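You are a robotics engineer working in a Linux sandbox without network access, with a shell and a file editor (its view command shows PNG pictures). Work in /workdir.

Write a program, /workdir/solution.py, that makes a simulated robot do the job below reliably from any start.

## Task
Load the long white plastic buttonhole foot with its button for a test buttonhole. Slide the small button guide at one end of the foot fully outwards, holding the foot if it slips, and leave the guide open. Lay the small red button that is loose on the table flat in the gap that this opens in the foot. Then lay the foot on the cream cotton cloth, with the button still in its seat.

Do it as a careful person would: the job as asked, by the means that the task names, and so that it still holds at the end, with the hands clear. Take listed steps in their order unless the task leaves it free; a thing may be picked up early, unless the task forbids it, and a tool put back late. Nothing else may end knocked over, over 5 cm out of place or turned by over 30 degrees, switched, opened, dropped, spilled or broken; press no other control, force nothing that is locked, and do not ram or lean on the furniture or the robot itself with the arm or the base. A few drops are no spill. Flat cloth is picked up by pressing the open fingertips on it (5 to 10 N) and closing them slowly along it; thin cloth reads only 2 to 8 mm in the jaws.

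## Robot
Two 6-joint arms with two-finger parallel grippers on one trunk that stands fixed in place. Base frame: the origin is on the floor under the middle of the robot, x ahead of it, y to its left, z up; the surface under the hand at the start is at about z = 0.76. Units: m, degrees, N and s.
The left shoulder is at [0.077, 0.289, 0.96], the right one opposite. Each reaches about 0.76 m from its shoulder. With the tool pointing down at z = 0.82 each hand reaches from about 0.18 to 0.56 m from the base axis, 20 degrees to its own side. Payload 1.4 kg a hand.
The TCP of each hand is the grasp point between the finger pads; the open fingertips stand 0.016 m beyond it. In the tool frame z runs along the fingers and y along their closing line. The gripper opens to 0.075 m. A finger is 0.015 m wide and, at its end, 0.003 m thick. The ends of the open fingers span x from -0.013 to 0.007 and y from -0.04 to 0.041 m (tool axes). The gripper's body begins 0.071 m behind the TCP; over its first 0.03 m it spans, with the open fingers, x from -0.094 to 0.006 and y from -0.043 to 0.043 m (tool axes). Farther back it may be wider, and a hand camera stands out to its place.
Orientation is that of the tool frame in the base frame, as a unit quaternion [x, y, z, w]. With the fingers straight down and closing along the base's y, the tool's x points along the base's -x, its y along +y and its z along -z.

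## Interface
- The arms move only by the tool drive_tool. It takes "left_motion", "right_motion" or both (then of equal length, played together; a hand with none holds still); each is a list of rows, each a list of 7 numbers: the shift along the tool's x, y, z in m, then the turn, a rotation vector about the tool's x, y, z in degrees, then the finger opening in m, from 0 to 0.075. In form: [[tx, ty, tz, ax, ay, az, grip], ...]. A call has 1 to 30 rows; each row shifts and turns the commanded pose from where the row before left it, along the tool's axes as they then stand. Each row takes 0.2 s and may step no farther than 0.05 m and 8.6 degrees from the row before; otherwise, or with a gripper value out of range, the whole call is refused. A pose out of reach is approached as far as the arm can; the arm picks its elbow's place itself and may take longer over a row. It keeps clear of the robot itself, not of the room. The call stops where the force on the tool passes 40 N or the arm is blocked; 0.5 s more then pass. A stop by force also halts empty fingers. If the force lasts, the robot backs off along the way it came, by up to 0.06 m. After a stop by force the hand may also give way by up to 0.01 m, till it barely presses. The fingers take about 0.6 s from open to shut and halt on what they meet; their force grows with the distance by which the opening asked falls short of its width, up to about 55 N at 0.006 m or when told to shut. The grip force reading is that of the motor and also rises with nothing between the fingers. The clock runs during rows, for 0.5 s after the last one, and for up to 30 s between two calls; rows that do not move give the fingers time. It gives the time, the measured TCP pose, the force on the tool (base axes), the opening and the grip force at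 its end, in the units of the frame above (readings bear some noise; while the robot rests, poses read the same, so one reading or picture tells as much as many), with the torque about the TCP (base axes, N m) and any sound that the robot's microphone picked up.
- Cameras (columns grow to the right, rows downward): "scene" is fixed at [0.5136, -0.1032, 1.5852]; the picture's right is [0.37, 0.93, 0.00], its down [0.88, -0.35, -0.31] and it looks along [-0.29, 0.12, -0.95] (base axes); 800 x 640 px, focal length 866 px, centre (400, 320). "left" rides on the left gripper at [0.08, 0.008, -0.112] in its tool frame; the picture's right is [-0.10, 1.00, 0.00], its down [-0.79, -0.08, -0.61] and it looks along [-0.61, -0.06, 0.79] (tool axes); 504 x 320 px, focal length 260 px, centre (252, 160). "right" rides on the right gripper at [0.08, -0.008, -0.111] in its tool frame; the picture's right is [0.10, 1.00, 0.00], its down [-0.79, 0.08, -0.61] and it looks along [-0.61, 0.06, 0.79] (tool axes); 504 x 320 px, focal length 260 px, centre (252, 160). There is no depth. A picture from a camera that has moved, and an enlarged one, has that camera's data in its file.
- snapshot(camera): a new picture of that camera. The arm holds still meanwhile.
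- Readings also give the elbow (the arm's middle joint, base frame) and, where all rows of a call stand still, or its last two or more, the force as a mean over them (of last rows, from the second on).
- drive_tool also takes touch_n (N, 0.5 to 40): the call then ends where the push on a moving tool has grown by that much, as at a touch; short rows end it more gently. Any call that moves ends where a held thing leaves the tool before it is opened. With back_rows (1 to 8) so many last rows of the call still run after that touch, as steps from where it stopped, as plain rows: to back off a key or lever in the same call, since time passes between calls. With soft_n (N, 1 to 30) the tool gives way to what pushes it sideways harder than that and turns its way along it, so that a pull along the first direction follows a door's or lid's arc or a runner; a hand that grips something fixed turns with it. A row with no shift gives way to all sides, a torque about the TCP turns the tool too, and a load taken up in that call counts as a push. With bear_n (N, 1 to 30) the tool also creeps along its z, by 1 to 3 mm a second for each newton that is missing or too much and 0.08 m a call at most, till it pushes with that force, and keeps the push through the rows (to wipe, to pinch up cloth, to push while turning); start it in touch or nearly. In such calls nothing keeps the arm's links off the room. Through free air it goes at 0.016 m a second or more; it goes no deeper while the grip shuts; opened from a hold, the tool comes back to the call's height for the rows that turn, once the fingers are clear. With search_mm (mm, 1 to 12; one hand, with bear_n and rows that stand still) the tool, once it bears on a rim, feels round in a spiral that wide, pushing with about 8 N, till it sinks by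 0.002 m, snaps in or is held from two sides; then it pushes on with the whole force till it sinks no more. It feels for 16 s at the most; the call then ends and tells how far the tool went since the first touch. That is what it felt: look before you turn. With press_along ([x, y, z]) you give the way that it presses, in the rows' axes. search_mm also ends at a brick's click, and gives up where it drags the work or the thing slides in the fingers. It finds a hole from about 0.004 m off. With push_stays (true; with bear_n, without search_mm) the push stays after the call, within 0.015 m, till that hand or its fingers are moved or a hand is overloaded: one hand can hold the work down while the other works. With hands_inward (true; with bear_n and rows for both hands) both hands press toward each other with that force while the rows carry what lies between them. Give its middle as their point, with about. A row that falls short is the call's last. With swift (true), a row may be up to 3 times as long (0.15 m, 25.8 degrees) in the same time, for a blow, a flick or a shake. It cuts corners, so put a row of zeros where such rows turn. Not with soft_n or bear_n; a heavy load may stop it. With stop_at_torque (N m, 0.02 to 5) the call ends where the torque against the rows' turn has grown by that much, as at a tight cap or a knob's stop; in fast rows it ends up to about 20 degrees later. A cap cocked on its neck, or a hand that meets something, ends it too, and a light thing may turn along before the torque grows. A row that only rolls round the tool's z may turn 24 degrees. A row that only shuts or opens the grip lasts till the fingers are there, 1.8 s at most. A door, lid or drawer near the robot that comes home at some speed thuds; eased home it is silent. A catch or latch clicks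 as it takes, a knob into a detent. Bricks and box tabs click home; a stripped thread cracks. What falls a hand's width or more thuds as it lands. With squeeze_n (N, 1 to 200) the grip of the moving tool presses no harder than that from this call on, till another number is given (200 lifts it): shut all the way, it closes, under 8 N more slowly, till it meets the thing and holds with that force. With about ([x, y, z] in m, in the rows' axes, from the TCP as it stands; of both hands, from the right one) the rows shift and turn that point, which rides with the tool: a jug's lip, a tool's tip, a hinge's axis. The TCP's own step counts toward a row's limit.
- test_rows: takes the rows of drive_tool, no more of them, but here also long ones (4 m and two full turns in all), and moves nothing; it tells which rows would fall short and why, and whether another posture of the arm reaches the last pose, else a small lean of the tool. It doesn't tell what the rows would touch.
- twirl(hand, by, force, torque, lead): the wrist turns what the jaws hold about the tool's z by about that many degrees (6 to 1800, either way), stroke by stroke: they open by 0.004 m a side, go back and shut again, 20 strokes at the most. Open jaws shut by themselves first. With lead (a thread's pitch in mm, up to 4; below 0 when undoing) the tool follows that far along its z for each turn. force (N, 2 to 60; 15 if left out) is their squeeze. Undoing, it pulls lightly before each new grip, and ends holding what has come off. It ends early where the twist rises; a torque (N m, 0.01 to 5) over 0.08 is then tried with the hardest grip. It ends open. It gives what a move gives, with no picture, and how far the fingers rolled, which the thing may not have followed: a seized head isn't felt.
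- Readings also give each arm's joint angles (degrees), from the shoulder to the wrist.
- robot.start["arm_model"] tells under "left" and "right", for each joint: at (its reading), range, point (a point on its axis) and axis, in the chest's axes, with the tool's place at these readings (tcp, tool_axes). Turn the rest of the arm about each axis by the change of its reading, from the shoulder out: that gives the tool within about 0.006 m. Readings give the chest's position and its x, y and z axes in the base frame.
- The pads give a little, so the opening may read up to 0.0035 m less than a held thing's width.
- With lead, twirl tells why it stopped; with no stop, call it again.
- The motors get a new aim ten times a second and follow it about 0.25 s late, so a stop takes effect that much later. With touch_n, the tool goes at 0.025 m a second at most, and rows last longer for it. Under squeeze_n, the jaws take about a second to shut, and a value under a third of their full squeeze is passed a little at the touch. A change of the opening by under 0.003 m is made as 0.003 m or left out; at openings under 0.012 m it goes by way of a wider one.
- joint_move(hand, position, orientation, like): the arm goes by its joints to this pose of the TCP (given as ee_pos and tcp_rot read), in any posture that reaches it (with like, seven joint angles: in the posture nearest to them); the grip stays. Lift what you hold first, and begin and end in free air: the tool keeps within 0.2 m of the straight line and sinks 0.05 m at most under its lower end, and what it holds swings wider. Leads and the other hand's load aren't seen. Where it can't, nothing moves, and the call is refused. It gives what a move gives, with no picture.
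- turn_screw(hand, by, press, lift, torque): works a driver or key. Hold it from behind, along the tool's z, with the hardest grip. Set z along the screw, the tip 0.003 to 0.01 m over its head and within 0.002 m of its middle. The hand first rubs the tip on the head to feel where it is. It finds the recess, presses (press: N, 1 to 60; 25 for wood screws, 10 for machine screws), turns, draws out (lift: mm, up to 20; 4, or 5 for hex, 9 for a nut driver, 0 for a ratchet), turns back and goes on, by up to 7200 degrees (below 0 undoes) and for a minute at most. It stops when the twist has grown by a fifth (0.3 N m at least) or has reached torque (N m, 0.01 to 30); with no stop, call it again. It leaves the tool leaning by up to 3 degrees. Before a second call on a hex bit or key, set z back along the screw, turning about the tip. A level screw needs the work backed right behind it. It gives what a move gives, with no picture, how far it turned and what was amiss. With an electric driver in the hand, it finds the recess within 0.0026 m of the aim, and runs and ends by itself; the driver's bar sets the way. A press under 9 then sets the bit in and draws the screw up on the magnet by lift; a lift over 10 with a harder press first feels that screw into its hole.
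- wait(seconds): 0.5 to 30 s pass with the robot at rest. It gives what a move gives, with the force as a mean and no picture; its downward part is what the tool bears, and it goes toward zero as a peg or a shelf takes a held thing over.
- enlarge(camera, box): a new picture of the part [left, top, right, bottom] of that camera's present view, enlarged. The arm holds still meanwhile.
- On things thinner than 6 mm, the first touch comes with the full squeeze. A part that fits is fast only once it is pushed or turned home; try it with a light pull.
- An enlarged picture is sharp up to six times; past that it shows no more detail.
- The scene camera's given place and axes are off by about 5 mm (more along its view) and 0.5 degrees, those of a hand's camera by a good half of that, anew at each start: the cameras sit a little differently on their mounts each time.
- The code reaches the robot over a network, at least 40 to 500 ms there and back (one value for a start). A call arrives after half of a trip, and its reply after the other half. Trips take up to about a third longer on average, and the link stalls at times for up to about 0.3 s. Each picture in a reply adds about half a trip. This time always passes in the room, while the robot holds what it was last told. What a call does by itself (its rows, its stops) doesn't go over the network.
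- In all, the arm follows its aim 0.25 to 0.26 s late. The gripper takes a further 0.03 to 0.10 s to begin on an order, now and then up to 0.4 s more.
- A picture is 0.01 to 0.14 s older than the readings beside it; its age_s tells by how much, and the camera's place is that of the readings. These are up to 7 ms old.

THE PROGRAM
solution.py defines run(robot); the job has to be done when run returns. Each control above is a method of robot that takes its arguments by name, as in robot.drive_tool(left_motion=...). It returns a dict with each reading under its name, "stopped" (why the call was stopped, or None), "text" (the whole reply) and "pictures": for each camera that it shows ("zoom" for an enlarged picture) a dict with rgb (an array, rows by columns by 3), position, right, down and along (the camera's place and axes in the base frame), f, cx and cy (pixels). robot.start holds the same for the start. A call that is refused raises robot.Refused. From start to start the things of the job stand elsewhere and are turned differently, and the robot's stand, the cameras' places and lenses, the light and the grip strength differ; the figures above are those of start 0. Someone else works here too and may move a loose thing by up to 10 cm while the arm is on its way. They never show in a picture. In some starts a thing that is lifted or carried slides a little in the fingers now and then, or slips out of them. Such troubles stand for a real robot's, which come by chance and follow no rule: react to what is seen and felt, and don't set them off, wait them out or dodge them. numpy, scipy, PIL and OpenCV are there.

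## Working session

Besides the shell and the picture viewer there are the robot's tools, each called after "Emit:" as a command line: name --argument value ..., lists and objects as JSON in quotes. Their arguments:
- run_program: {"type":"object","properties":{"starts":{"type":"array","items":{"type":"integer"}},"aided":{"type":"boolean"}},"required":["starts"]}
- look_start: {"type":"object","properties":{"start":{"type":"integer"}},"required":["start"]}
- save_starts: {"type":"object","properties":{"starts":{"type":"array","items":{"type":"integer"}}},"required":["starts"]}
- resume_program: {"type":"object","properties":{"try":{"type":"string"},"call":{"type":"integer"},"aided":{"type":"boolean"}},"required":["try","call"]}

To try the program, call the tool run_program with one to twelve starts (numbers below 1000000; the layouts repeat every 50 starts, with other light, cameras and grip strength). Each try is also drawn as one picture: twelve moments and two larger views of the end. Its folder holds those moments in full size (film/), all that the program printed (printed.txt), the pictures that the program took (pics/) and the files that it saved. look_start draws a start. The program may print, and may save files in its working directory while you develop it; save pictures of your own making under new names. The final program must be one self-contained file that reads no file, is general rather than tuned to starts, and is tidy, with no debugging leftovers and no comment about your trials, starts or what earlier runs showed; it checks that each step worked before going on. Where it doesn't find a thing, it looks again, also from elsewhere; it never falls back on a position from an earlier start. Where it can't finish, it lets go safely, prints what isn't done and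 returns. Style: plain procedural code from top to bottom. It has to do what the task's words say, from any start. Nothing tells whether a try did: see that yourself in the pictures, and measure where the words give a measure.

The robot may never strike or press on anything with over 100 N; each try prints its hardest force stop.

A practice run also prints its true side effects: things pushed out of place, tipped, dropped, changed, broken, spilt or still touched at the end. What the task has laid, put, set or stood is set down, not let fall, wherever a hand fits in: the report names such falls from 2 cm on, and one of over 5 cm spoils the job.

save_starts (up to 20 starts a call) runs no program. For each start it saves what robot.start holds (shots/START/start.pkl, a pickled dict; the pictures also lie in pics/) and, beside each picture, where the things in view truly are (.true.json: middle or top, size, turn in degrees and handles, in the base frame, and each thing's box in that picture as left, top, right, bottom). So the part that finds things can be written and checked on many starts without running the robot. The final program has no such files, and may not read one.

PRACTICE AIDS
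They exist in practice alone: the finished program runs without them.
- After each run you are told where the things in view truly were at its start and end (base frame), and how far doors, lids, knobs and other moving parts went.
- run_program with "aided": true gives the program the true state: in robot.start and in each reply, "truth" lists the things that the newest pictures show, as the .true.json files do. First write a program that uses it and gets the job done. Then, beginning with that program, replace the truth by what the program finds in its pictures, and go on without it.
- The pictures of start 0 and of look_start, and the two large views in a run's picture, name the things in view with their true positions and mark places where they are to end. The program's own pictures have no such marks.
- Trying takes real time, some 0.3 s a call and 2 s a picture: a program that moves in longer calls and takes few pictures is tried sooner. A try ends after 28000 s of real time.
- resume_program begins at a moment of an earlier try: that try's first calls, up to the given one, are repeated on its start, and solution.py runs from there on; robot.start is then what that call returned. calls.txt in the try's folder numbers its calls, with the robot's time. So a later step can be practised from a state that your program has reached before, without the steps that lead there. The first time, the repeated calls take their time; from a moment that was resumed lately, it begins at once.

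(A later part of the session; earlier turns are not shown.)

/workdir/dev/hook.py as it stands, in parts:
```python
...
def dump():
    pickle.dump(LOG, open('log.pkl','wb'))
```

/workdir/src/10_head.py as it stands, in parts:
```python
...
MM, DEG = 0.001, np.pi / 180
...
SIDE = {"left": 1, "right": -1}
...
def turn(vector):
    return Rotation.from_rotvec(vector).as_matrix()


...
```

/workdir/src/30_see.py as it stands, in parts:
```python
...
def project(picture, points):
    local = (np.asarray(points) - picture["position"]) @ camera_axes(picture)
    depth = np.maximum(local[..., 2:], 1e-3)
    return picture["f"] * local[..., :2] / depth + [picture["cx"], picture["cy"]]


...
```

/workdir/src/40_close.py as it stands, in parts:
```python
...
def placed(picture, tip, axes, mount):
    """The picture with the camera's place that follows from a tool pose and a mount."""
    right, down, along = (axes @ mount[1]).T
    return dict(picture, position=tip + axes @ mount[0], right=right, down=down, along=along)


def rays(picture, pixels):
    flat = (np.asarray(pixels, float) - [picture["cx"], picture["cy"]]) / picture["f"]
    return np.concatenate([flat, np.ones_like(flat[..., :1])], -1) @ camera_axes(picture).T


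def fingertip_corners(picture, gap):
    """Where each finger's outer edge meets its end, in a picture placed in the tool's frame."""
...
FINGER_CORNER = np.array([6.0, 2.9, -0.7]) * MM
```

```bash
cd /workdir; cat src/30_see.py src/40_close.py dev/hook.py dev/e5.py
```

```text
# ---------------------------------------------------------------- pictures

def camera_axes(picture):
    return np.column_stack([picture["right"], picture["down"], picture["along"]])


def project(picture, points):
    local = (np.asarray(points) - picture["position"]) @ camera_axes(picture)
    depth = np.maximum(local[..., 2:], 1e-3)
    return picture["f"] * local[..., :2] / depth + [picture["cx"], picture["cy"]]


def in_frame(picture, pixels, border=0):
    height, width = picture["rgb"].shape[:2]
    return ((pixels > border) & (pixels < [width - border, height - border])).all(-1)


def top_view(picture, image, centre, half, cell):
    """The image as seen from straight above, round a point: values, validity, cell centres."""
    steps = np.arange(-round(half / cell), round(half / cell) + 1) * cell
    grid = centre + np.stack([*np.meshgrid(steps, steps), np.zeros((len(steps),) * 2)], -1)
    pixels = project(picture, grid)
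    shrink = cell * picture["f"] / np.linalg.norm(centre - picture["position"])
    image = cv2.GaussianBlur(np.float32(image), (0, 0), max(0.4 * shrink, 0.3))
    view = cv2.remap(image, np.float32(pixels - 0.5), None, cv2.INTER_LINEAR)
    valid = in_frame(picture, pixels, 1)
    if "hidden" in picture:
        valid &= cv2.remap(picture["hidden"], np.float32(pixels), None, cv2.INTER_NEAREST) == 0
    return view, valid, grid


def stencil(rectangles, yaw, half, cell):
    """The share of each cell that is covered by rectangles (x from, to, y from, to)."""
    size, fine = 2 * round(half / cell) + 1, 4
    mask = np.zeros((size * fine, size * fine), np.uint8)
    for x0, x1, y0, y1 in rectangles:
        corners = np.array([[x0, y0], [x1, y0], [x1, y1], [x0, y1]]) @ turn(UP * yaw)[:2, :2].T
        pixels = (corners / cell + size / 2) * fine - 0.5
        cv2.fillConvexPoly(mask, np.int32(np.round(pixels * 16)), 1, shift=4)
    return cv2.resize(np.float32(mask), (size, size), interpolation=cv2.INTER_AREA)


def correlate(image, kernel):
    return cv2.filter2D(np.float32(image), -1, kernel, borderType=cv2.BORDER_CONSTANT)


def match_shape(view, valid, shape, around):
    """Normalised correlation of a shape, within its surround, over the valid cells."""
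    seen = view * valid
    count = np.maximum(correlate(valid, around), 1)
    area, total = correlate(valid, shape), correlate(seen, around)
    shape_spread = correlate(valid, shape ** 2) - area ** 2 / count
    view_spread = correlate(seen ** 2, around) - total ** 2 / count
    score = (correlate(seen, shape) - area * total / count) / np.sqrt(
        np.maximum(shape_spread, 1e-3) * (np.maximum(view_spread, 0) + 100 * count))
    return score * np.clip(area / (0.75 * shape.sum()), 0, 1)


def whiteness(picture, cloth_tint):
    """Bright on the white foot; dark on the table and, as far as tint tells, on the cloth."""
    rgb = np.float32(picture["rgb"])
    soft = cv2.GaussianBlur(rgb, (0, 0), 1.0) + 1
    yellow = np.clip((1.1 - soft[..., 2] / soft[..., 1] / cloth_tint) / 0.07, 0, 1)
    return rgb[..., 2] * (1 - 0.7 * yellow)


def find_cloth(picture, centre, half):
    """The cream cloth's middle, heading, brightness and blue-to-green tint, or None."""
    cell = 3 * MM
    view, valid, grid = top_view(picture, picture["rgb"], centre, half, cell)
    red, green, blue = np.moveaxis(view + 1, -1, 0)
    cream = green * ((blue < 1.03 * green) & (blue > 0.68 * green) & (red < 1.25 * green))
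    inner = np.outer(CLOTH_SIZE, [-0.5, 0.5])
    outer = inner + [-0.018, 0.018]
    best = (0.0, None, 0.0)
    for yaw in np.arange(-90, 90, 3) * DEG:
        score = match_shape(cream, valid, stencil([inner.ravel()], yaw, 0.125, cell),
                            stencil([outer.ravel()], yaw, 0.125, cell))
        if score.max() > best[0]:
            best = (score.max(), grid.reshape(-1, 3)[score.argmax()], yaw)
    score, middle, yaw = best
    if score < 0.7:
        return None
    inside = valid & (np.linalg.norm(grid - middle, axis=-1) < 0.055)
    return {"at": middle, "yaw": yaw, "score": score, "brightness": np.median(green[inside]),
            "tint": np.median(blue[inside] / green[inside])}


def foot_boxes(slide):
    guide = np.array(GUIDE_BOXES) * MM + [slide, slide, 0, 0, 0, 0]
    return np.vstack([np.array(FRAME_BOXES) * MM, guide]).reshape(-1, 3, 2)


def match_foot(picture, image, centre, half, yaws, slides):
    """The best matches of the foot's plan, one for each yaw and slide: (score, place, yaw, slide)."""
    cell = 1.5 * MM
    view, valid, grid = top_view(picture, image, np.array([*centre[:2], centre[2] + 3 * MM]),
                                 half + 0.1, cell)
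    allowed = np.abs(grid - centre)[..., :2].max(-1) <= half
    found = []
    for yaw, slide in itertools.product(yaws, slides):
        shape = stencil(foot_boxes(slide)[:, :2].reshape(-1, 4), yaw, 0.1, cell)
        around = stencil([(-0.061, 0.096, -0.018, 0.02)], yaw, 0.1, cell)
        score = match_shape(view, valid, cv2.GaussianBlur(shape, (0, 0), 0.6), around) * allowed
        found.append((score.max(), grid.reshape(-1, 3)[score.argmax()] - 3 * MM * UP, yaw, slide))
    return sorted(found, key=lambda match: -match[0])


def red_spots(picture, centre, half):
    """Red patches of a small button's size: (place, brightness of what lies round it)."""
    cell = 0.7 * MM
    view, valid, grid = top_view(picture, picture["rgb"], centre + 2 * MM * UP, half, cell)
    red, green, blue = np.moveaxis(view, -1, 0)
    mask = np.uint8(valid & (red - green > 45) & (red > 1.6 * green) & (blue < 1.2 * green + 8)
                    & (green < 1.35 * blue + 8))
    spots = []
    for contour in cv2.findContours(mask, cv2.RETR_EXTERNAL, cv2.CHAIN_APPROX_NONE)[0]:
        (column, row), radius = cv2.minEnclosingCircle(contour)
        area = cv2.contourArea(cv2.convexHull(contour)) * cell ** 2
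        if 0.7 < radius * cell / BUTTON_RADIUS < 1.25 and area > 1.3 * BUTTON_RADIUS ** 2:
            place = grid[0, 0] + np.array([column, row, 0]) * cell - 2 * MM * UP
            ring = valid & (np.abs(np.linalg.norm(grid - place, axis=-1) - 0.016) < 0.004)
            spots.append((place, np.percentile(green[ring], 70)))
    return spots


# ---------------------------------------------------------------- the hand cameras

def enlarge(robot, camera, whole, points, border):
    """An enlarged picture round some points, as placed by a whole picture of that camera."""
    size = np.array(whole["rgb"].shape[1::-1])
    pixels = project(whole, points).clip(0, size)
    low, high = pixels.min(0) - border, pixels.max(0) + border
    span = np.round(size * np.clip(((high - low) / size).max(), 1 / 6, 1))
    corner = np.clip(np.round((low + high - span) / 2), 0, size - span)
    box = [int(value) for value in (*corner, *(corner + span))]
    return dict(robot.enlarge(camera=camera, box=box)["pictures"]["zoom"])


def placed(picture, tip, axes, mount):
    """The picture with the camera's place that follows from a tool pose and a mount."""
    right, down, along = (axes @ mount[1]).T
    return dict(picture, position=tip + axes @ mount[0], right=right, down=down, along=along)


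def rays(picture, pixels):
    flat = (np.asarray(pixels, float) - [picture["cx"], picture["cy"]]) / picture["f"]
    return np.concatenate([flat, np.ones_like(flat[..., :1])], -1) @ camera_axes(picture).T


def fingertip_corners(picture, gap):
    """Where each finger's outer edge meets its end, in a picture placed in the tool's frame."""
    grey = cv2.GaussianBlur(cv2.resize(np.float32(picture["rgb"][..., 1]), None, fx=3, fy=3,
                                       interpolation=cv2.INTER_CUBIC), (0, 0), 1.5)
    dark = np.uint8(grey < (np.percentile(grey, 3) + np.percentile(grey, 65)) / 2)
    outlines = cv2.findContours(dark, cv2.RETR_LIST, cv2.CHAIN_APPROX_NONE)[0]
    pixels = (np.vstack(outlines)[:, 0] + 0.5) / 3
    ray = rays(picture, pixels[in_frame(picture, pixels, 2)])
    edge = picture["position"] + ray * (FINGER_CORNER[0] - picture["position"][0]) / ray[:, :1]
    corners = []
    for side in (-1, 1):
        out, along = side * edge[:, 1] - gap / 2 - FINGER_CORNER[1], edge[:, 2]
        near = (np.abs(out) < min(0.012, gap / 2 + 0.002)) & (np.abs(along) < 0.022)
        if near.sum() < 100:
            return None
        end = along[near].max()
        apex = out[near & (along > end - 0.5 * MM)].mean()
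        flank = ((out > apex) & (out < apex + 7 * MM)
                 & (along < end - 4 * MM) & (along > end - 16 * MM))
        if flank.sum() < 50 or end > 0.018:
            return None
        line = np.polyfit(along[flank] - end, out[flank], 1)
        if np.std(np.polyval(line, along[flank] - end) - out[flank]) > 0.1 * MM:
            return None
        corners.append([FINGER_CORNER[0], side * (gap / 2 + FINGER_CORNER[1] + line[1]), end])
    return project(picture, corners)


FINGER_CORNER = np.array([6.0, 2.9, -0.7]) * MM


import pickle
np.set_printoptions(precision=2, suppress=True, linewidth=200)
LOG = []
def thing(r, name):
    return [t for t in r['truth'] if t['name']==name]
def hs(hand):
    return {k:(v.copy() if hasattr(v,'copy') else v) for k,v in hand.items() if k!='robot'}
def dump():
    pickle.dump(LOG, open('log.pkl','wb'))
def run(robot):
    global TRIM_JOINTS
    hands = [new_hand(robot, n) for n in SIDE]
    for h in hands: park(h)
    r = robot.snapshot(camera='scene'); LOG.append(('scene', r))
    cl = np.array(thing(r, 'cotton sample piece')[0]['centre']); cl[2]=TABLE
    rng = np.random.default_rng(1)
    for h in hands:
        n = h['name']
        yaw = np.arctan2(cl[1]-0.3*SIDE[n], cl[0]-0.06)
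        p = cl - 0.04*heading(yaw) + 0.035*UP; R = pointing_down(yaw, 25*DEG)
        print(n, joint_margin(n, p, R))
        move(h, p+0.05*UP, R, 0.06); move(h, p, R)
        for g in (0.06, 0.04, 0.014):
            set_grip(h, g)
            pic = placed(robot.start['pictures'][n], np.zeros(3), np.eye(3), h['given_mount'])
            z = enlarge(robot, n, pic, [[0.006,-0.036,0],[0.006,0.036,0]], 8)
            LOG.append(('cal', hs(h), z))
        set_grip(h, 0.075)
        move(h, p+0.05*UP, R)
        r = robot.snapshot(camera=n)
        k = 0
        for yawo, lean, up, off in [(0,0,0.02,0.025),(0,0,0.08,0.0),(0,0,0.02,0.0),(90,0,0.03,0.025),(45,0,0.03,0.025),(-45,0,0.03,0.025),(-90,0,0.03,0.025),(0,20,0.03,0.025),(0,0,0.02,0.025)]:
            if thing(r, 'white buttonhole foot'):
                f = thing(r, 'white buttonhole foot')[0]
            else: f = thing(robot.start, 'white buttonhole foot')[0]
            c = np.array(f['centre']); c[2] = TABLE; ax = heading((f['yaw']+90)*DEG)
            yaw = np.arctan2(c[1]-0.3*SIDE[n], c[0]-0.06) + yawo*DEG
            p = c + 0.01*ax + (off+0.03*abs(ax@heading(yaw)))*heading(yaw) + up*UP; R = pointing_down(yaw, lean*DEG)
            if joint_margin(n, p, R) < 0: print('skip', yawo); continue
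            move(h, p+0.01*UP, R); move(h, p, R); e0 = (h['tip']-p)*1000
            k += 1
            TRIM_JOINTS = [[0,1,3],[0,1,2],[4,1,3]][k%3]
            es = []
            for i in range(10):
                if settle(h, p, tries=1): break
                es.append((h['tip']-p)*1000)
            print(TRIM_JOINTS, e0, len(es), np.hypot(*np.array(es)[:,:2].T) if es else '', np.array(es)[:,2] if es else '')
            r = robot.snapshot(camera=n)
            LOG.append(('view', hs(h), r['pictures'][n], r['truth']))
        park(h)
    dump()
```

```bash
cd /workdir; cat dev/fit.py dev/u.py mont.py; ls runs/007_start20 runs/007_start20/pics | head -80
```

```text
exec(open('/workdir/dev/u.py').read())
from scipy.ndimage import map_coordinates, gaussian_filter1d
from scipy.optimize import least_squares
import itertools
P0=dict(L=53.5,W=10,Wi=7,H=4.2,H0=0,rear=-39.2,rH0=0.5,rH=4.2,c0=-36.3,c1=-17,cH0=0.2,cH=2,fl=19.4,fH=1.4,j0=50,j1=54.5,jW=8,jH=8,tW=7,tH0=1.5,tH=3,b0=64.4,b1=71.5,bW=9,bH0=1,bH=8.5,a0=4.3,a1=9.2,aW=14,aH0=1,aH=8.5,e0=26.3,e1=31.5,eW=14,eH0=4.5,eH=8.5)
def boxes(p,d=0):
    g=lambda k:p[k]
    return np.array([
     [-g('L'),g('L'),g('Wi'),g('W'),g('H0'),g('H')],[-g('L'),g('L'),-g('W'),-g('Wi'),g('H0'),g('H')],
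     [-g('L'),g('rear'),-g('W'),g('W'),g('rH0'),g('rH')],[g('c0'),g('c1'),-g('Wi'),g('Wi'),g('cH0'),g('cH')],
     [g('fl'),g('L'),-g('Wi'),g('Wi'),0,g('fH')],[g('j0'),g('j1'),-g('jW'),g('jW'),3,g('jH')],
     [31+d,g('b0')+d+2,-g('tW'),g('tW'),g('tH0'),g('tH')],[g('b0')+d,g('b1')+d,-g('bW'),g('bW'),g('bH0'),g('bH')],
     [g('a0'),g('a1'),g('W'),g('aW'),g('aH0'),g('aH')],[g('e0')+d,g('e1')+d,6,g('eW'),g('eH0'),g('eH')]]).reshape(-1,3,2)*1e-3
def outline(B,eye,step=0.001,trim=0.0012):
    out=[]
    for bi,b in enumerate(B):
        for a in range(3):
            i,j=(a+1)%3,(a+2)%3
            n=int((b[a,1]-b[a,0]-2*trim)/step)+1
            if n<1 or b[a,1]-b[a,0]<2*trim: continue
            t=(trim+(np.arange(n)+0.5)/n*(b[a,1]-b[a,0]-2*trim))/(b[a,1]-b[a,0])
            for si,sj in itertools.product((0,1),(0,1)):
                fi=(eye[i]-b[i,si])*(2*si-1)>0; fj=(eye[j]-b[j,sj])*(2*sj-1)>0
                if fi==fj: continue
                F=np.zeros((n,3)); F[:,a]=t; F[:,i]=si; F[:,j]=sj
                X=b[:,0]+F*(b[:,1]-b[:,0]); N=np.cross(np.eye(3)[a],X-eye); N/=np.linalg.norm(N,axis=1)[:,None]
                o=np.zeros(3); o[i]=2*si-1; o[j]=2*sj-1
                N*=np.sign(N@o)[:,None]
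                out.append(np.c_[np.full(n,bi),F,X,N])
    out=np.vstack(out)
    ok=np.ones(len(out),bool)
    for off in (0.0002,0.001):
        D=out[:,4:7]+off*out[:,7:]-eye
        T=(B[None]-eye[None,None,:,None])/D[:,None,:,None]
        ok&=~(T.min(3).max(2)<T.max(3).min(2)).any(1)
    out=out[ok]
    return out[:,0].astype(int),out[:,1:4],out[:,4:7],out[:,7:]
def world(x,X): return X@Rot.from_rotvec(x[3:6]).as_matrix().T@Rot.from_euler('z',x[6]).as_matrix().T+x[:3]
def Rm(x): return Rot.from_euler('z',x[6]).as_matrix()@Rot.from_rotvec(x[3:6]).as_matrix()
def measure(pic,img,x,B,rng):
    eye=Rm(x).T@(pic['position']-x[:3])
    bi,F,X,N=outline(B,eye)
    U=proj(pic,world(x,X)); n=proj(pic,world(x,X+N*1e-4))-U; sc=np.linalg.norm(n,axis=1); n/=sc[:,None]; 
    rp=max(3,rng*1e4*np.median(sc)); s=np.arange(-rp,rp+.01,0.5)
    Q=U[:,None]+s[None,:,None]*n[:,None]-0.5
    pr=map_coordinates(img,[Q[...,1],Q[...,0]],order=1,mode='nearest')
    g=-gaussian_filter1d(pr,2,axis=1,order=1)*2
    k=np.clip((g*np.exp(-0.5*(s/rp)**2)).argmax(1),1,len(s)-2); r=np.arange(len(k))
    a,b,c=g[r,k-1],g[r,k],g[r,k+1]
    off=s[k]+0.5*np.clip(0.5*(a-c)/np.minimum(a-2*b+c,-1e-6),-1,1)
    h,w=img.shape
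    ok=(b>6)&(U[:,0]>3)&(U[:,0]<w-3)&(U[:,1]>3)&(U[:,1]<h-3)
    return bi[ok],F[ok],(U+off[:,None]*n)[ok],n[ok]
def resid(pic,x,B,m,bias=0):
    bi,F,U,n=m
    X=B[bi,:,0]+F*(B[bi,:,1]-B[bi,:,0])
    return ((proj(pic,world(x,X))-U)*n).sum(1)+bias
def fitpose(pic,img,x,B,rngs=(0.004,0.003,0.002,0.001,0.001)):
    x=x.copy(); x0=x.copy()
    for rng in rngs:
        m=measure(pic,img,x,B,rng)
        def f(v):
            y=x.copy(); y[:6]=v
            return np.r_[resid(pic,y,B,m),(v[3:5])/0.1*rng*1000,(v[2]-x0[2])/0.01*rng*1000]
        s=least_squares(f,x[:6],loss='cauchy',f_scale=max(0.5,rng*500),x_scale=[.001]*3+[.01]*3); x[:6]=s.x
    return x,m,s
def coarse(pic,img,c,yaw,B):
    ex=np.array([np.cos(yaw),np.sin(yaw),0]); ey=np.cross([0,0,1],ex)
    q=dict(pic); q['rgb']=img
    best=None
    T=np.zeros((50,160),np.float32)
    for b in B*1000: T[int(round(25-b[1,1])):int(round(25-b[1,0])),int(round(70+b[0,0])):int(round(70+b[0,1]))]=1
    for dy in np.radians(np.arange(-8,9,2)):
        ex=np.array([np.cos(yaw+dy),np.sin(yaw+dy),0]); ey=np.cross([0,0,1],ex)
        im=rectify(q,c+[0,0,0.003],ex,ey,(-0.1,0.12),(-0.055,0.055),res=0.001,grid=0)
        r=cv2.matchTemplate(im,T,cv2.TM_CCOEFF_NORMED); _,v,_,l=cv2.minMaxLoc(r)
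        if best is None or v>best[0]: best=(v,c+ex*(l[0]-30)*1e-3-ey*(l[1]-30)*1e-3,yaw+dy)
    return np.r_[best[1],0,0,0,best[2]]
def draw(pic,x,B,m=None,k=2):
    im=cv2.resize(pic['rgb'],None,fx=k,fy=k,interpolation=cv2.INTER_CUBIC)
    eye=Rm(x).T@(pic['position']-x[:3]); bi,F,X,N=outline(B,eye,step=0.0005,trim=0.0001)
    for u in proj(pic,world(x,X)): cv2.circle(im,(int(u[0]*k),int(u[1]*k)),1,(255,0,0),-1)
    return im
if __name__=='__main__':
    V=[]
    L=pickle.load(open('runs/005_start20/log.pkl','rb'))
    xs={}
    B=boxes(P0)
    for i,(t,r) in enumerate(L):
        if t=='view':
            pic=r['pictures']['left']; img=pic['rgb'][...,2].astype(np.float32)
            x=coarse(pic,img,np.array([0.318,-0.024,0.76]),np.arctan2(-0.91,-0.41),B); x,m,s=fitpose(pic,img,x,B)
            pic=L[i+1][1]['pictures']['zoom']; img=pic['rgb'][...,2].astype(np.float32)
            x,m,s=fitpose(pic,img,x,B); V.append((pic,img,x)); print(x[:3],np.degrees(x[3:6]),len(m[0]),np.median(abs(s.fun)))
    for f in ['001_zoom','005_zoom','008_zoom','012_zoom','015_zoom']:
        pic=loadpic(f'runs/003_start0/pics/{f}.png'); img=pic['rgb'][...,2].astype(np.float32)
        x=coarse(pic,img,np.array([0.356,-0.03,0.76]),np.arctan2(-0.99,-0.15),B); x,m,s=fitpose(pic,img,x,B); V.append((pic,img,x)); print(x[:3],np.degrees(x[3:6]),len(m[0]),np.median(abs(s.fun)))
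    keys=[k for k in P0 if k not in('L','H0')]; p=dict(P0)
    for it in range(4):
        B=boxes(p); M=[measure(pic,img,x,B,0.0012) for pic,img,x in V]
        def f(v):
            q=dict(p); q.update(zip(keys,v[:len(keys)])); B=boxes(q); o=[(v[:len(keys)]-[P0[k] for k in keys])*0.5]
            for i,(pic,img,x) in enumerate(V):
                w=v[len(keys)+7*i:len(keys)+7*i+7]; y=np.r_[w[:3]*1e-3,w[3:6]*1e-2,x[6]]
                o.append(resid(pic,y,B,M[i],w[6])); o.append([w[6]*3])
            return np.concatenate(o)
        v0=np.concatenate([[p[k] for k in keys]]+[np.r_[x[:3]*1e3,x[3:6]*1e2,0] for _,_,x in V])
        s=least_squares(f,v0,loss='cauchy',f_scale=0.5,max_nfev=15); p.update(zip(keys,s.x))
        for i in range(len(V)):
            w=s.x[len(keys)+7*i:len(keys)+7*i+7]; V[i][2][:6]=np.r_[w[:3]*1e-3,w[3:6]*1e-2]
            if it==3: print(V[i][2][:3],np.degrees(V[i][2][3:6]).round(1),round(w[6],2))
        print(np.median(abs(s.fun)))
    print({k:round(float(v),2) for k,v in p.items()})
    ims=[draw(V[i][0],V[i][2],boxes(p),k=2) for i in (1,2,10,13)]
    Image.fromarray(np.vstack([np.hstack(ims[:2]),np.hstack(ims[2:])])).save('pics/a.png')
exec(open('/workdir/dev/base.py').read())
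import json
from PIL import Image
def loadpic(f):
    d=json.load(open(f.replace('.png','.json')))
    d={k:(np.array(v) if isinstance(v,list) else v) for k,v in d.items()}
    d['rgb']=np.array(Image.open(f).convert('RGB')); return d
def rectify(pic,o,ex,ey,xr,yr,res=0.1e-3,grid=0.005):
    xs=np.arange(xr[0],xr[1],res); ys=np.arange(yr[1],yr[0],-res)
    X,Y=np.meshgrid(xs,ys); P=np.array(o)+X[...,None]*np.array(ex)+Y[...,None]*np.array(ey)
    U=(proj(pic,P)-0.5).astype(np.float32)
    im=cv2.remap(pic['rgb'],U[...,0],U[...,1],cv2.INTER_CUBIC)
    if grid:
        ov=im.copy()
        for x in np.arange(np.ceil(xr[0]/grid)*grid,xr[1],grid):
            c=int(round((x-xr[0])/res)); cv2.line(ov,(c,0),(c,im.shape[0]),(0,160,255),1); cv2.putText(im,'%d'%round(x*1000),(c+2,12),0,0.4,(0,255,0))
        for y in np.arange(np.ceil(yr[0]/grid)*grid,yr[1],grid):
            c=int(round((yr[1]-y)/res)); cv2.line(ov,(0,c),(im.shape[1],c),(0,160,255),1); cv2.putText(im,'%d'%round(y*1000),(2,c-2),0,0.4,(0,255,0))
        im=cv2.addWeighted(im,0.7,ov,0.3,0)
    return im
import sys
from PIL import Image, ImageDraw
out=sys.argv[1]; cols=int(sys.argv[2]); sc=float(sys.argv[3]); fs=sys.argv[4:]
ims=[Image.open(f).convert('RGB') for f in fs]
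w=int(max(i.width for i in ims)*sc); h=int(max(i.height for i in ims)*sc)
W=Image.new('RGB',(w*cols,h*((len(ims)+cols-1)//cols)))
for k,i in enumerate(ims):
    j=i.resize((int(i.width*sc),int(i.height*sc)),Image.LANCZOS); ImageDraw.Draw(j).text((3,3),'/'.join(fs[k].split('/')[-3:]),fill=(0,255,0))
    W.paste(j,((k%cols)*w,(k//cols)*h))
W.save(out)
runs/007_start20:
calls.txt
film
film.png
log.pkl
pics
printed.txt
solution.py

runs/007_start20/pics:
000_left.json
000_left.png
000_right.json
000_right.png
000_scene.json
000_scene.png
004_scene.json
004_scene.png
009_zoom.json
009_zoom.png
011_zoom.json
011_zoom.png
014_zoom.json
014_zoom.png
017_left.json
017_left.png
030_left.json
030_left.png
033_left.json
033_left.png
037_left.json
037_left.png
042_left.json
042_left.png
052_left.json
052_left.png
068_left.json
068_left.png
084_left.json
084_left.png
096_left.json
096_left.png
103_left.json
103_left.png
111_zoom.json
111_zoom.png
113_zoom.json
113_zoom.png
116_zoom.json
116_zoom.png
119_right.json
119_right.png
124_right.json
124_right.png
133_right.json
133_right.png
137_right.json
137_right.png
145_right.json
145_right.png
153_right.json
153_right.png
162_right.json
162_right.png
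171_right.json
171_right.png
182_right.json
182_right.png
197_right.json
197_right.png
```

```bash
cd /workdir; cat dev/base.py | head -40; python mont.py pics/a.png 3 1.0 runs/007_start20/pics/{009_zoom,011_zoom,014_zoom,030_left,033_left,037_left,042_left,052_left,096_left}.png; cat runs/007_start28/calls.txt | tail -60 | cut -c1-220
```

```text
import numpy as np, cv2, pickle
from scipy.spatial.transform import Rotation as Rot
np.set_printoptions(precision=4, suppress=True, linewidth=160)
S = {}
def note(r):
    S['r'] = r
    return r
def pose(h):
    r = S['r']
    return np.array(r[h+'_ee_pos']), Rot.from_quat(r[h+'_tcp_rot']).as_matrix()
def down(yaw, lean=0.0):
    """tool z down; yaw 0: tool x along -x. lean>0: fingers tip toward tool +x"""
    return (Rot.from_euler('z', yaw, degrees=True) * Rot.from_euler('y', 180+lean, degrees=True)).as_matrix()
def init(robot):
    S['robot'] = robot; note(robot.start)
    S['cmd'] = {h: pose(h) for h in ('left','right')}
    S['grip'] = {h: 0.075 for h in ('left','right')}
def rows_to(h, p, R, grip, step=0.04, ang=8.0, n=1):
    p0, R0 = S['cmd'][h]
    rv = Rot.from_matrix(R0.T @ R).as_rotvec()
    n = int(max(n, np.ceil(np.linalg.norm(p-p0)/step), np.ceil(np.degrees(np.linalg.norm(rv))/ang)))
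    rows = []; Rc = R0
    for i in range(n):
        rows.append([*map(float, Rc.T @ (p-p0)/n), *map(float, np.degrees(rv)/n), float(grip)])
        Rc = Rc @ Rot.from_rotvec(rv/n).as_matrix()
    return rows
def proj(pic, P):
    d = np.asarray(P) - pic['position']
    return np.stack([pic['cx']+pic['f']*(d@pic['right'])/(d@pic['along']), pic['cy']+pic['f']*(d@pic['down'])/(d@pic['along'])], -1)
def thing(r, name):
    return [t for t in r['truth'] if t['name']==name]
def ik(h, p, R):
    s = 1 if h=='left' else -1
    W = np.asarray(p) - 0.1663*R[:,2] - 0.044*R[:,0] - [0.06, 0.3*s, 0.96]
    a = np.arctan2(W[1], W[0])
    er = np.array([np.cos(a), np.sin(a), 0]); en = np.array([-np.sin(a), np.cos(a), 0])
    z = R[:,2]
    side = np.degrees(np.arcsin(z@en))
    pit = np.arctan2(-z[2], z@er)
    r5 = W@er - 0.02 - 0.074*np.cos(pit); z5 = W[2] + 0.074*np.sin(pit)
129 142.3 s drive_tool
130 143.3 s drive_tool
131 144.5 s drive_tool
132 145.5 s drive_tool
133 146.5 s drive_tool
134 146.6 s snapshot
135 150.1 s drive_tool
136 151.1 s drive_tool
137 152.1 s drive_tool
138 153.1 s drive_tool
139 154.1 s drive_tool
140 155.1 s drive_tool
141 156.2 s drive_tool
142 157.3 s drive_tool
143 158.3 s drive_tool
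144 159.3 s drive_tool
145 160.3 s drive_tool
146 161.3 s drive_tool
147 161.4 s snapshot
148 163.7 s drive_tool
149 164.8 s drive_tool
150 165.9 s drive_tool
151 166.9 s drive_tool
152 167.9 s drive_tool
153 168.9 s drive_tool
154 169.9 s drive_tool
155 171.0 s drive_tool
156 172.0 s drive_tool
157 173.0 s drive_tool
158 174.1 s drive_tool
159 175.1 s drive_tool
160 175.2 s snapshot
161 179.6 s drive_tool
162 180.7 s drive_tool
163 181.7 s drive_tool
164 182.7 s drive_tool
165 183.7 s drive_tool
166 184.7 s drive_tool
167 185.7 s drive_tool
168 186.8 s drive_tool
169 187.8 s drive_tool
170 188.8 s drive_tool
171 189.8 s drive_tool
172 190.8 s drive_tool
173 190.9 s snapshot
174 192.2 s drive_tool
175 193.2 s drive_tool
176 194.2 s drive_tool
177 195.2 s drive_tool
178 196.3 s drive_tool
179 197.3 s drive_tool
180 198.3 s drive_tool
181 199.5 s drive_tool
182 200.5 s drive_tool
183 201.5 s drive_tool
184 202.6 s drive_tool
185 203.7 s drive_tool
186 203.8 s snapshot
187 204.8 s drive_tool
188 208.7 s drive_tool
```

View /workdir/pics/a.png

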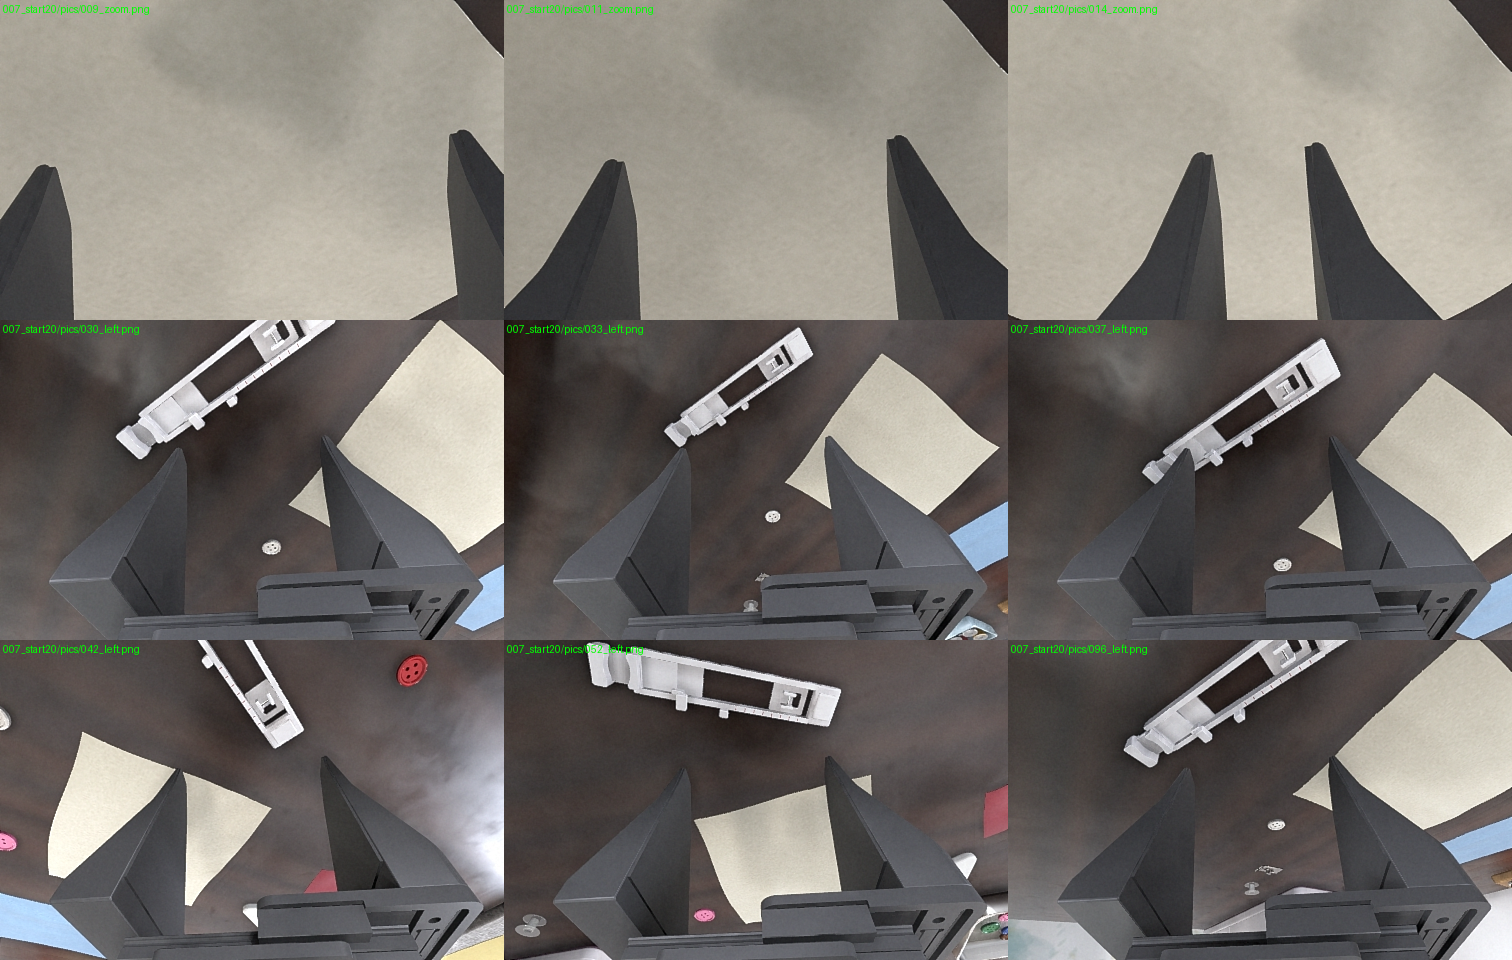

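```bash
cd /workdir; cat > dev/lib.py <<'E'
import glob, pickle, sys, json, time
exec(''.join(open(f).read() for f in sorted(glob.glob('/workdir/src/[1-8]*.py'))))
np.set_printoptions(precision=2, suppress=True, linewidth=200)
from PIL import Image
def thing(r, name):
    r = r['truth'] if isinstance(r, dict) else r
    return [t for t in r if t['name']==name]
E
cat > dev/t.py <<'E'
exec(open('dev/lib.py').read())
ims=[]
for s in (20,4,28):
    L=pickle.load(open(f'runs/007_start{s}/log.pkl','rb'))
    for e in L:
        if e[0]=='cal':
            h,z=e[1],e[2]
            p=placed(z,np.zeros(3),np.eye(3),h['given_mount'])
            c=fingertip_corners(p,h['gap'])
            if c is None: print(s,h['name'],h['gap'],None); continue
            r=rays(p,c); X=p['position']+r*(FINGER_CORNER[0]-p['position'][0])/r[:,:1]
            print(s,h['name'],h['gap'],c.ravel(),X[:,1:].ravel()*1000,'width-gap',(X[1,1]-X[0,1]-h['gap'])*1000, z['f'])
            if s==20 and h['name']=='left':
                im=cv2.resize(z['rgb'],None,fx=3,fy=3,interpolation=cv2.INTER_CUBIC)
                for u in c: 
                    cv2.circle(im,(int(u[0]*3),int(u[1]*3)),3,(255,0,0),-1)
                    im2=np.pad(im,((200,200),(200,200),(0,0)))
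                    ims.append(im2[int(u[1]*3)+150:int(u[1]*3)+400,int(u[0]*3)+100:int(u[0]*3)+300].copy())
    print(h['given_mount'][0]*1000)
Image.fromarray(np.hstack(ims)).save('pics/a.png')
E
python dev/t.py
```

```text
20 left 0.06 [ 38.44 165.07 467.53 129.28] [-35.07   3.93  35.47   3.55] width-gap 10.543686964961802 909.9
20 left 0.04 [102.54 159.89 400.56 134.66] [-24.26   3.81  24.75   3.67] width-gap 9.00055247991468 909.9
20 left 0.014 [186.55 152.73 314.37 141.93] [-10.24   3.79  10.78   3.72] width-gap 7.0196420235870605 909.9
20 right 0.06 [ 46.36 147.64 449.94 181.64] [-33.31  -1.28  31.38  -1.06] width-gap 4.69688899560397 914.1
20 right 0.04 [109.35 152.81 389.3  176.58] [-23.46  -1.2   21.43  -1.11] width-gap 4.884785571927175 914.1
20 right 0.014 [190.21 159.63 310.54 169.96] [-10.67  -1.16   8.62  -1.16] width-gap 5.292880308909354 914.1
[  79.43   -8.4  -128.51]
4 left 0.0601 None
4 left 0.04 [120.15 180.07 411.4  156.47] [-20.61  -2.66  25.57  -2.91] width-gap 6.172362095203283 914.1
4 left 0.014 [202.13 173.57 327.29 163.43] [-7.41 -2.78 12.42 -2.89] width-gap 5.837732819721388 914.1
4 right 0.0601 None
4 right 0.04 [123.   146.92 398.68 170.2 ] [-21.06   1.09  23.56   1.06] width-gap 4.613239567952794 922.7
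4 right 0.014 [202.55 153.54 320.91 163.59] [-8.35  1.11 10.81  1.08] width-gap 5.157535731320847 922.7
[  80.65   -6.73 -128.76]
28 left 0.0601 None
28 left 0.04 [109.32 197.23 390.45 173.48] [-21.66  -8.    21.7   -7.86] width-gap 3.3665443044222436 909.9
28 left 0.0141 [188.47 190.61 309.25 180.47] [-9.3  -7.98  9.33 -7.94] width-gap 4.529591205661905 909.9
28 right 0.0601 [ 30.03 127.64 445.67 163.46] [-36.64   4.75  32.08   4.92] width-gap 8.618262088514072 914.1
28 right 0.04 [ 94.71 133.42 383.43 158.  ] [-26.19   4.71  21.55   4.93] width-gap 7.7334686674805715 914.1
28 right 0.0141 [178.25 140.41 302.08 151.08] [-12.57   4.81   7.9    4.87] width-gap 6.377074907569011 914.1
[  79.22   -8.44 -128.57]
```

View /workdir/pics/a.png

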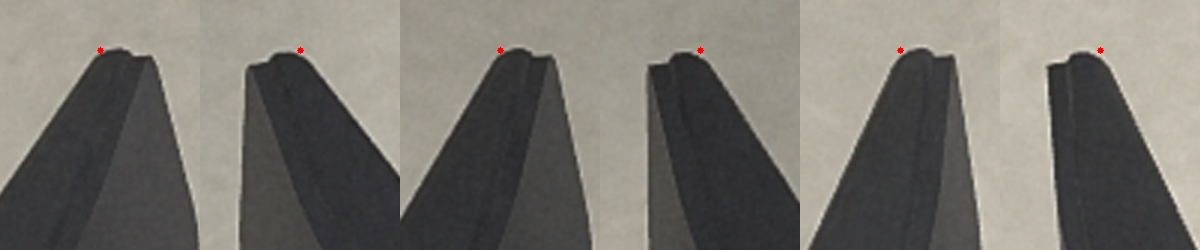

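```bash
cd /workdir; cat > dev/t.py <<'E'
exec(open('dev/lib.py').read())
M={}
for s in (20,4,28):
    L=pickle.load(open(f'runs/007_start{s}/log.pkl','rb'))
    for n in SIDE:
        D=[]
        for e in L:
            if e[0]=='cal' and e[1]['name']==n:
                h,z=e[1],e[2]
                p=placed(z,np.zeros(3),np.eye(3),h['given_mount'])
                c=fingertip_corners(p,h['gap'])
                if c is not None: D.append((z,h['gap'],c))
        gm=h['given_mount'] if h['name']==n else None
        gm=[e[1]['given_mount'] for e in L if e[0]=='cal' and e[1]['name']==n][0]
        def f(v):
            m=(gm[0]+v[:3]*MM, gm[1]@turn(v[3:6]*DEG)); o=[v[:3]/5,v[3:6]/0.4]
            for z,g,c in D:
                X=[[0.006,sd*(g/2+v[6]*MM),-0.0007] for sd in (-1,1)]
                o.append((project(placed(z,np.zeros(3),np.eye(3),m),X)-c).ravel()/0.3)
            return np.concatenate(o)
        r=least_squares(f,np.r_[np.zeros(6),2.9])
        print(s,n,r.x,'cam frame',gm[1].T@r.x[:3],'pos',gm[0]*1000+r.x[:3],r.fun[6:]*0.3)
        M[s,n]=(gm[0]+r.x[:3]*MM, gm[1]@turn(r.x[3:6]*DEG))
pickle.dump(M,open('dev/mounts.pkl','wb'))
E
python dev/t.py
```

```text
20 left [-5.11 -1.11  4.87 -0.03  0.14 -0.1   2.76] cam frame [-0.62  1.13  7.03] pos [  74.33    7.07 -122.47] [ 0.07  0.07  0.02 -0.12 -0.02 -0.12  0.02  0.1  -0.05 -0.   -0.03  0.07]
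20 right [ 0.98  1.32 -1.27  0.01 -0.16  0.06  2.76] cam frame [ 1.41  0.11 -1.53] pos [  80.41   -7.08 -129.78] [-0.01 -0.09 -0.19  0.02 -0.09  0.06  0.22 -0.01  0.09  0.1  -0.03 -0.08]
4 left [-0.93 -2.56  3.59  0.01  0.02 -0.16  2.8 ] cam frame [-2.45 -1.27  3.55] pos [  80.16    5.12 -123.56] [ 0.05  0.08  0.02  0.05 -0.05 -0.06 -0.03 -0.08]
4 right [ 1.59 -1.2  -4.48 -0.01 -0.07 -0.04  2.78] cam frame [-1.04  1.4  -4.58] pos [  82.24   -7.93 -133.24] [-0.07 -0.05 -0.04 -0.03  0.07  0.07  0.04  0.01]
28 left [ 3.3   0.38  1.56  0.06 -0.01  0.08  2.7 ] cam frame [ 0.06 -3.58 -0.79] pos [  82.55    8.97 -125.85] [ 0.    0.03  0.01  0.07 -0.   -0.02 -0.01 -0.07]
28 right [-3.27  3.    0.67 -0.03 -0.17  0.06  2.73] cam frame [2.67 2.4  2.7 ] pos [  75.95   -5.44 -127.9 ] [-0.21  0.06  0.01 -0.05  0.27 -0.12 -0.13  0.06 -0.06  0.03  0.12  0.01]
```

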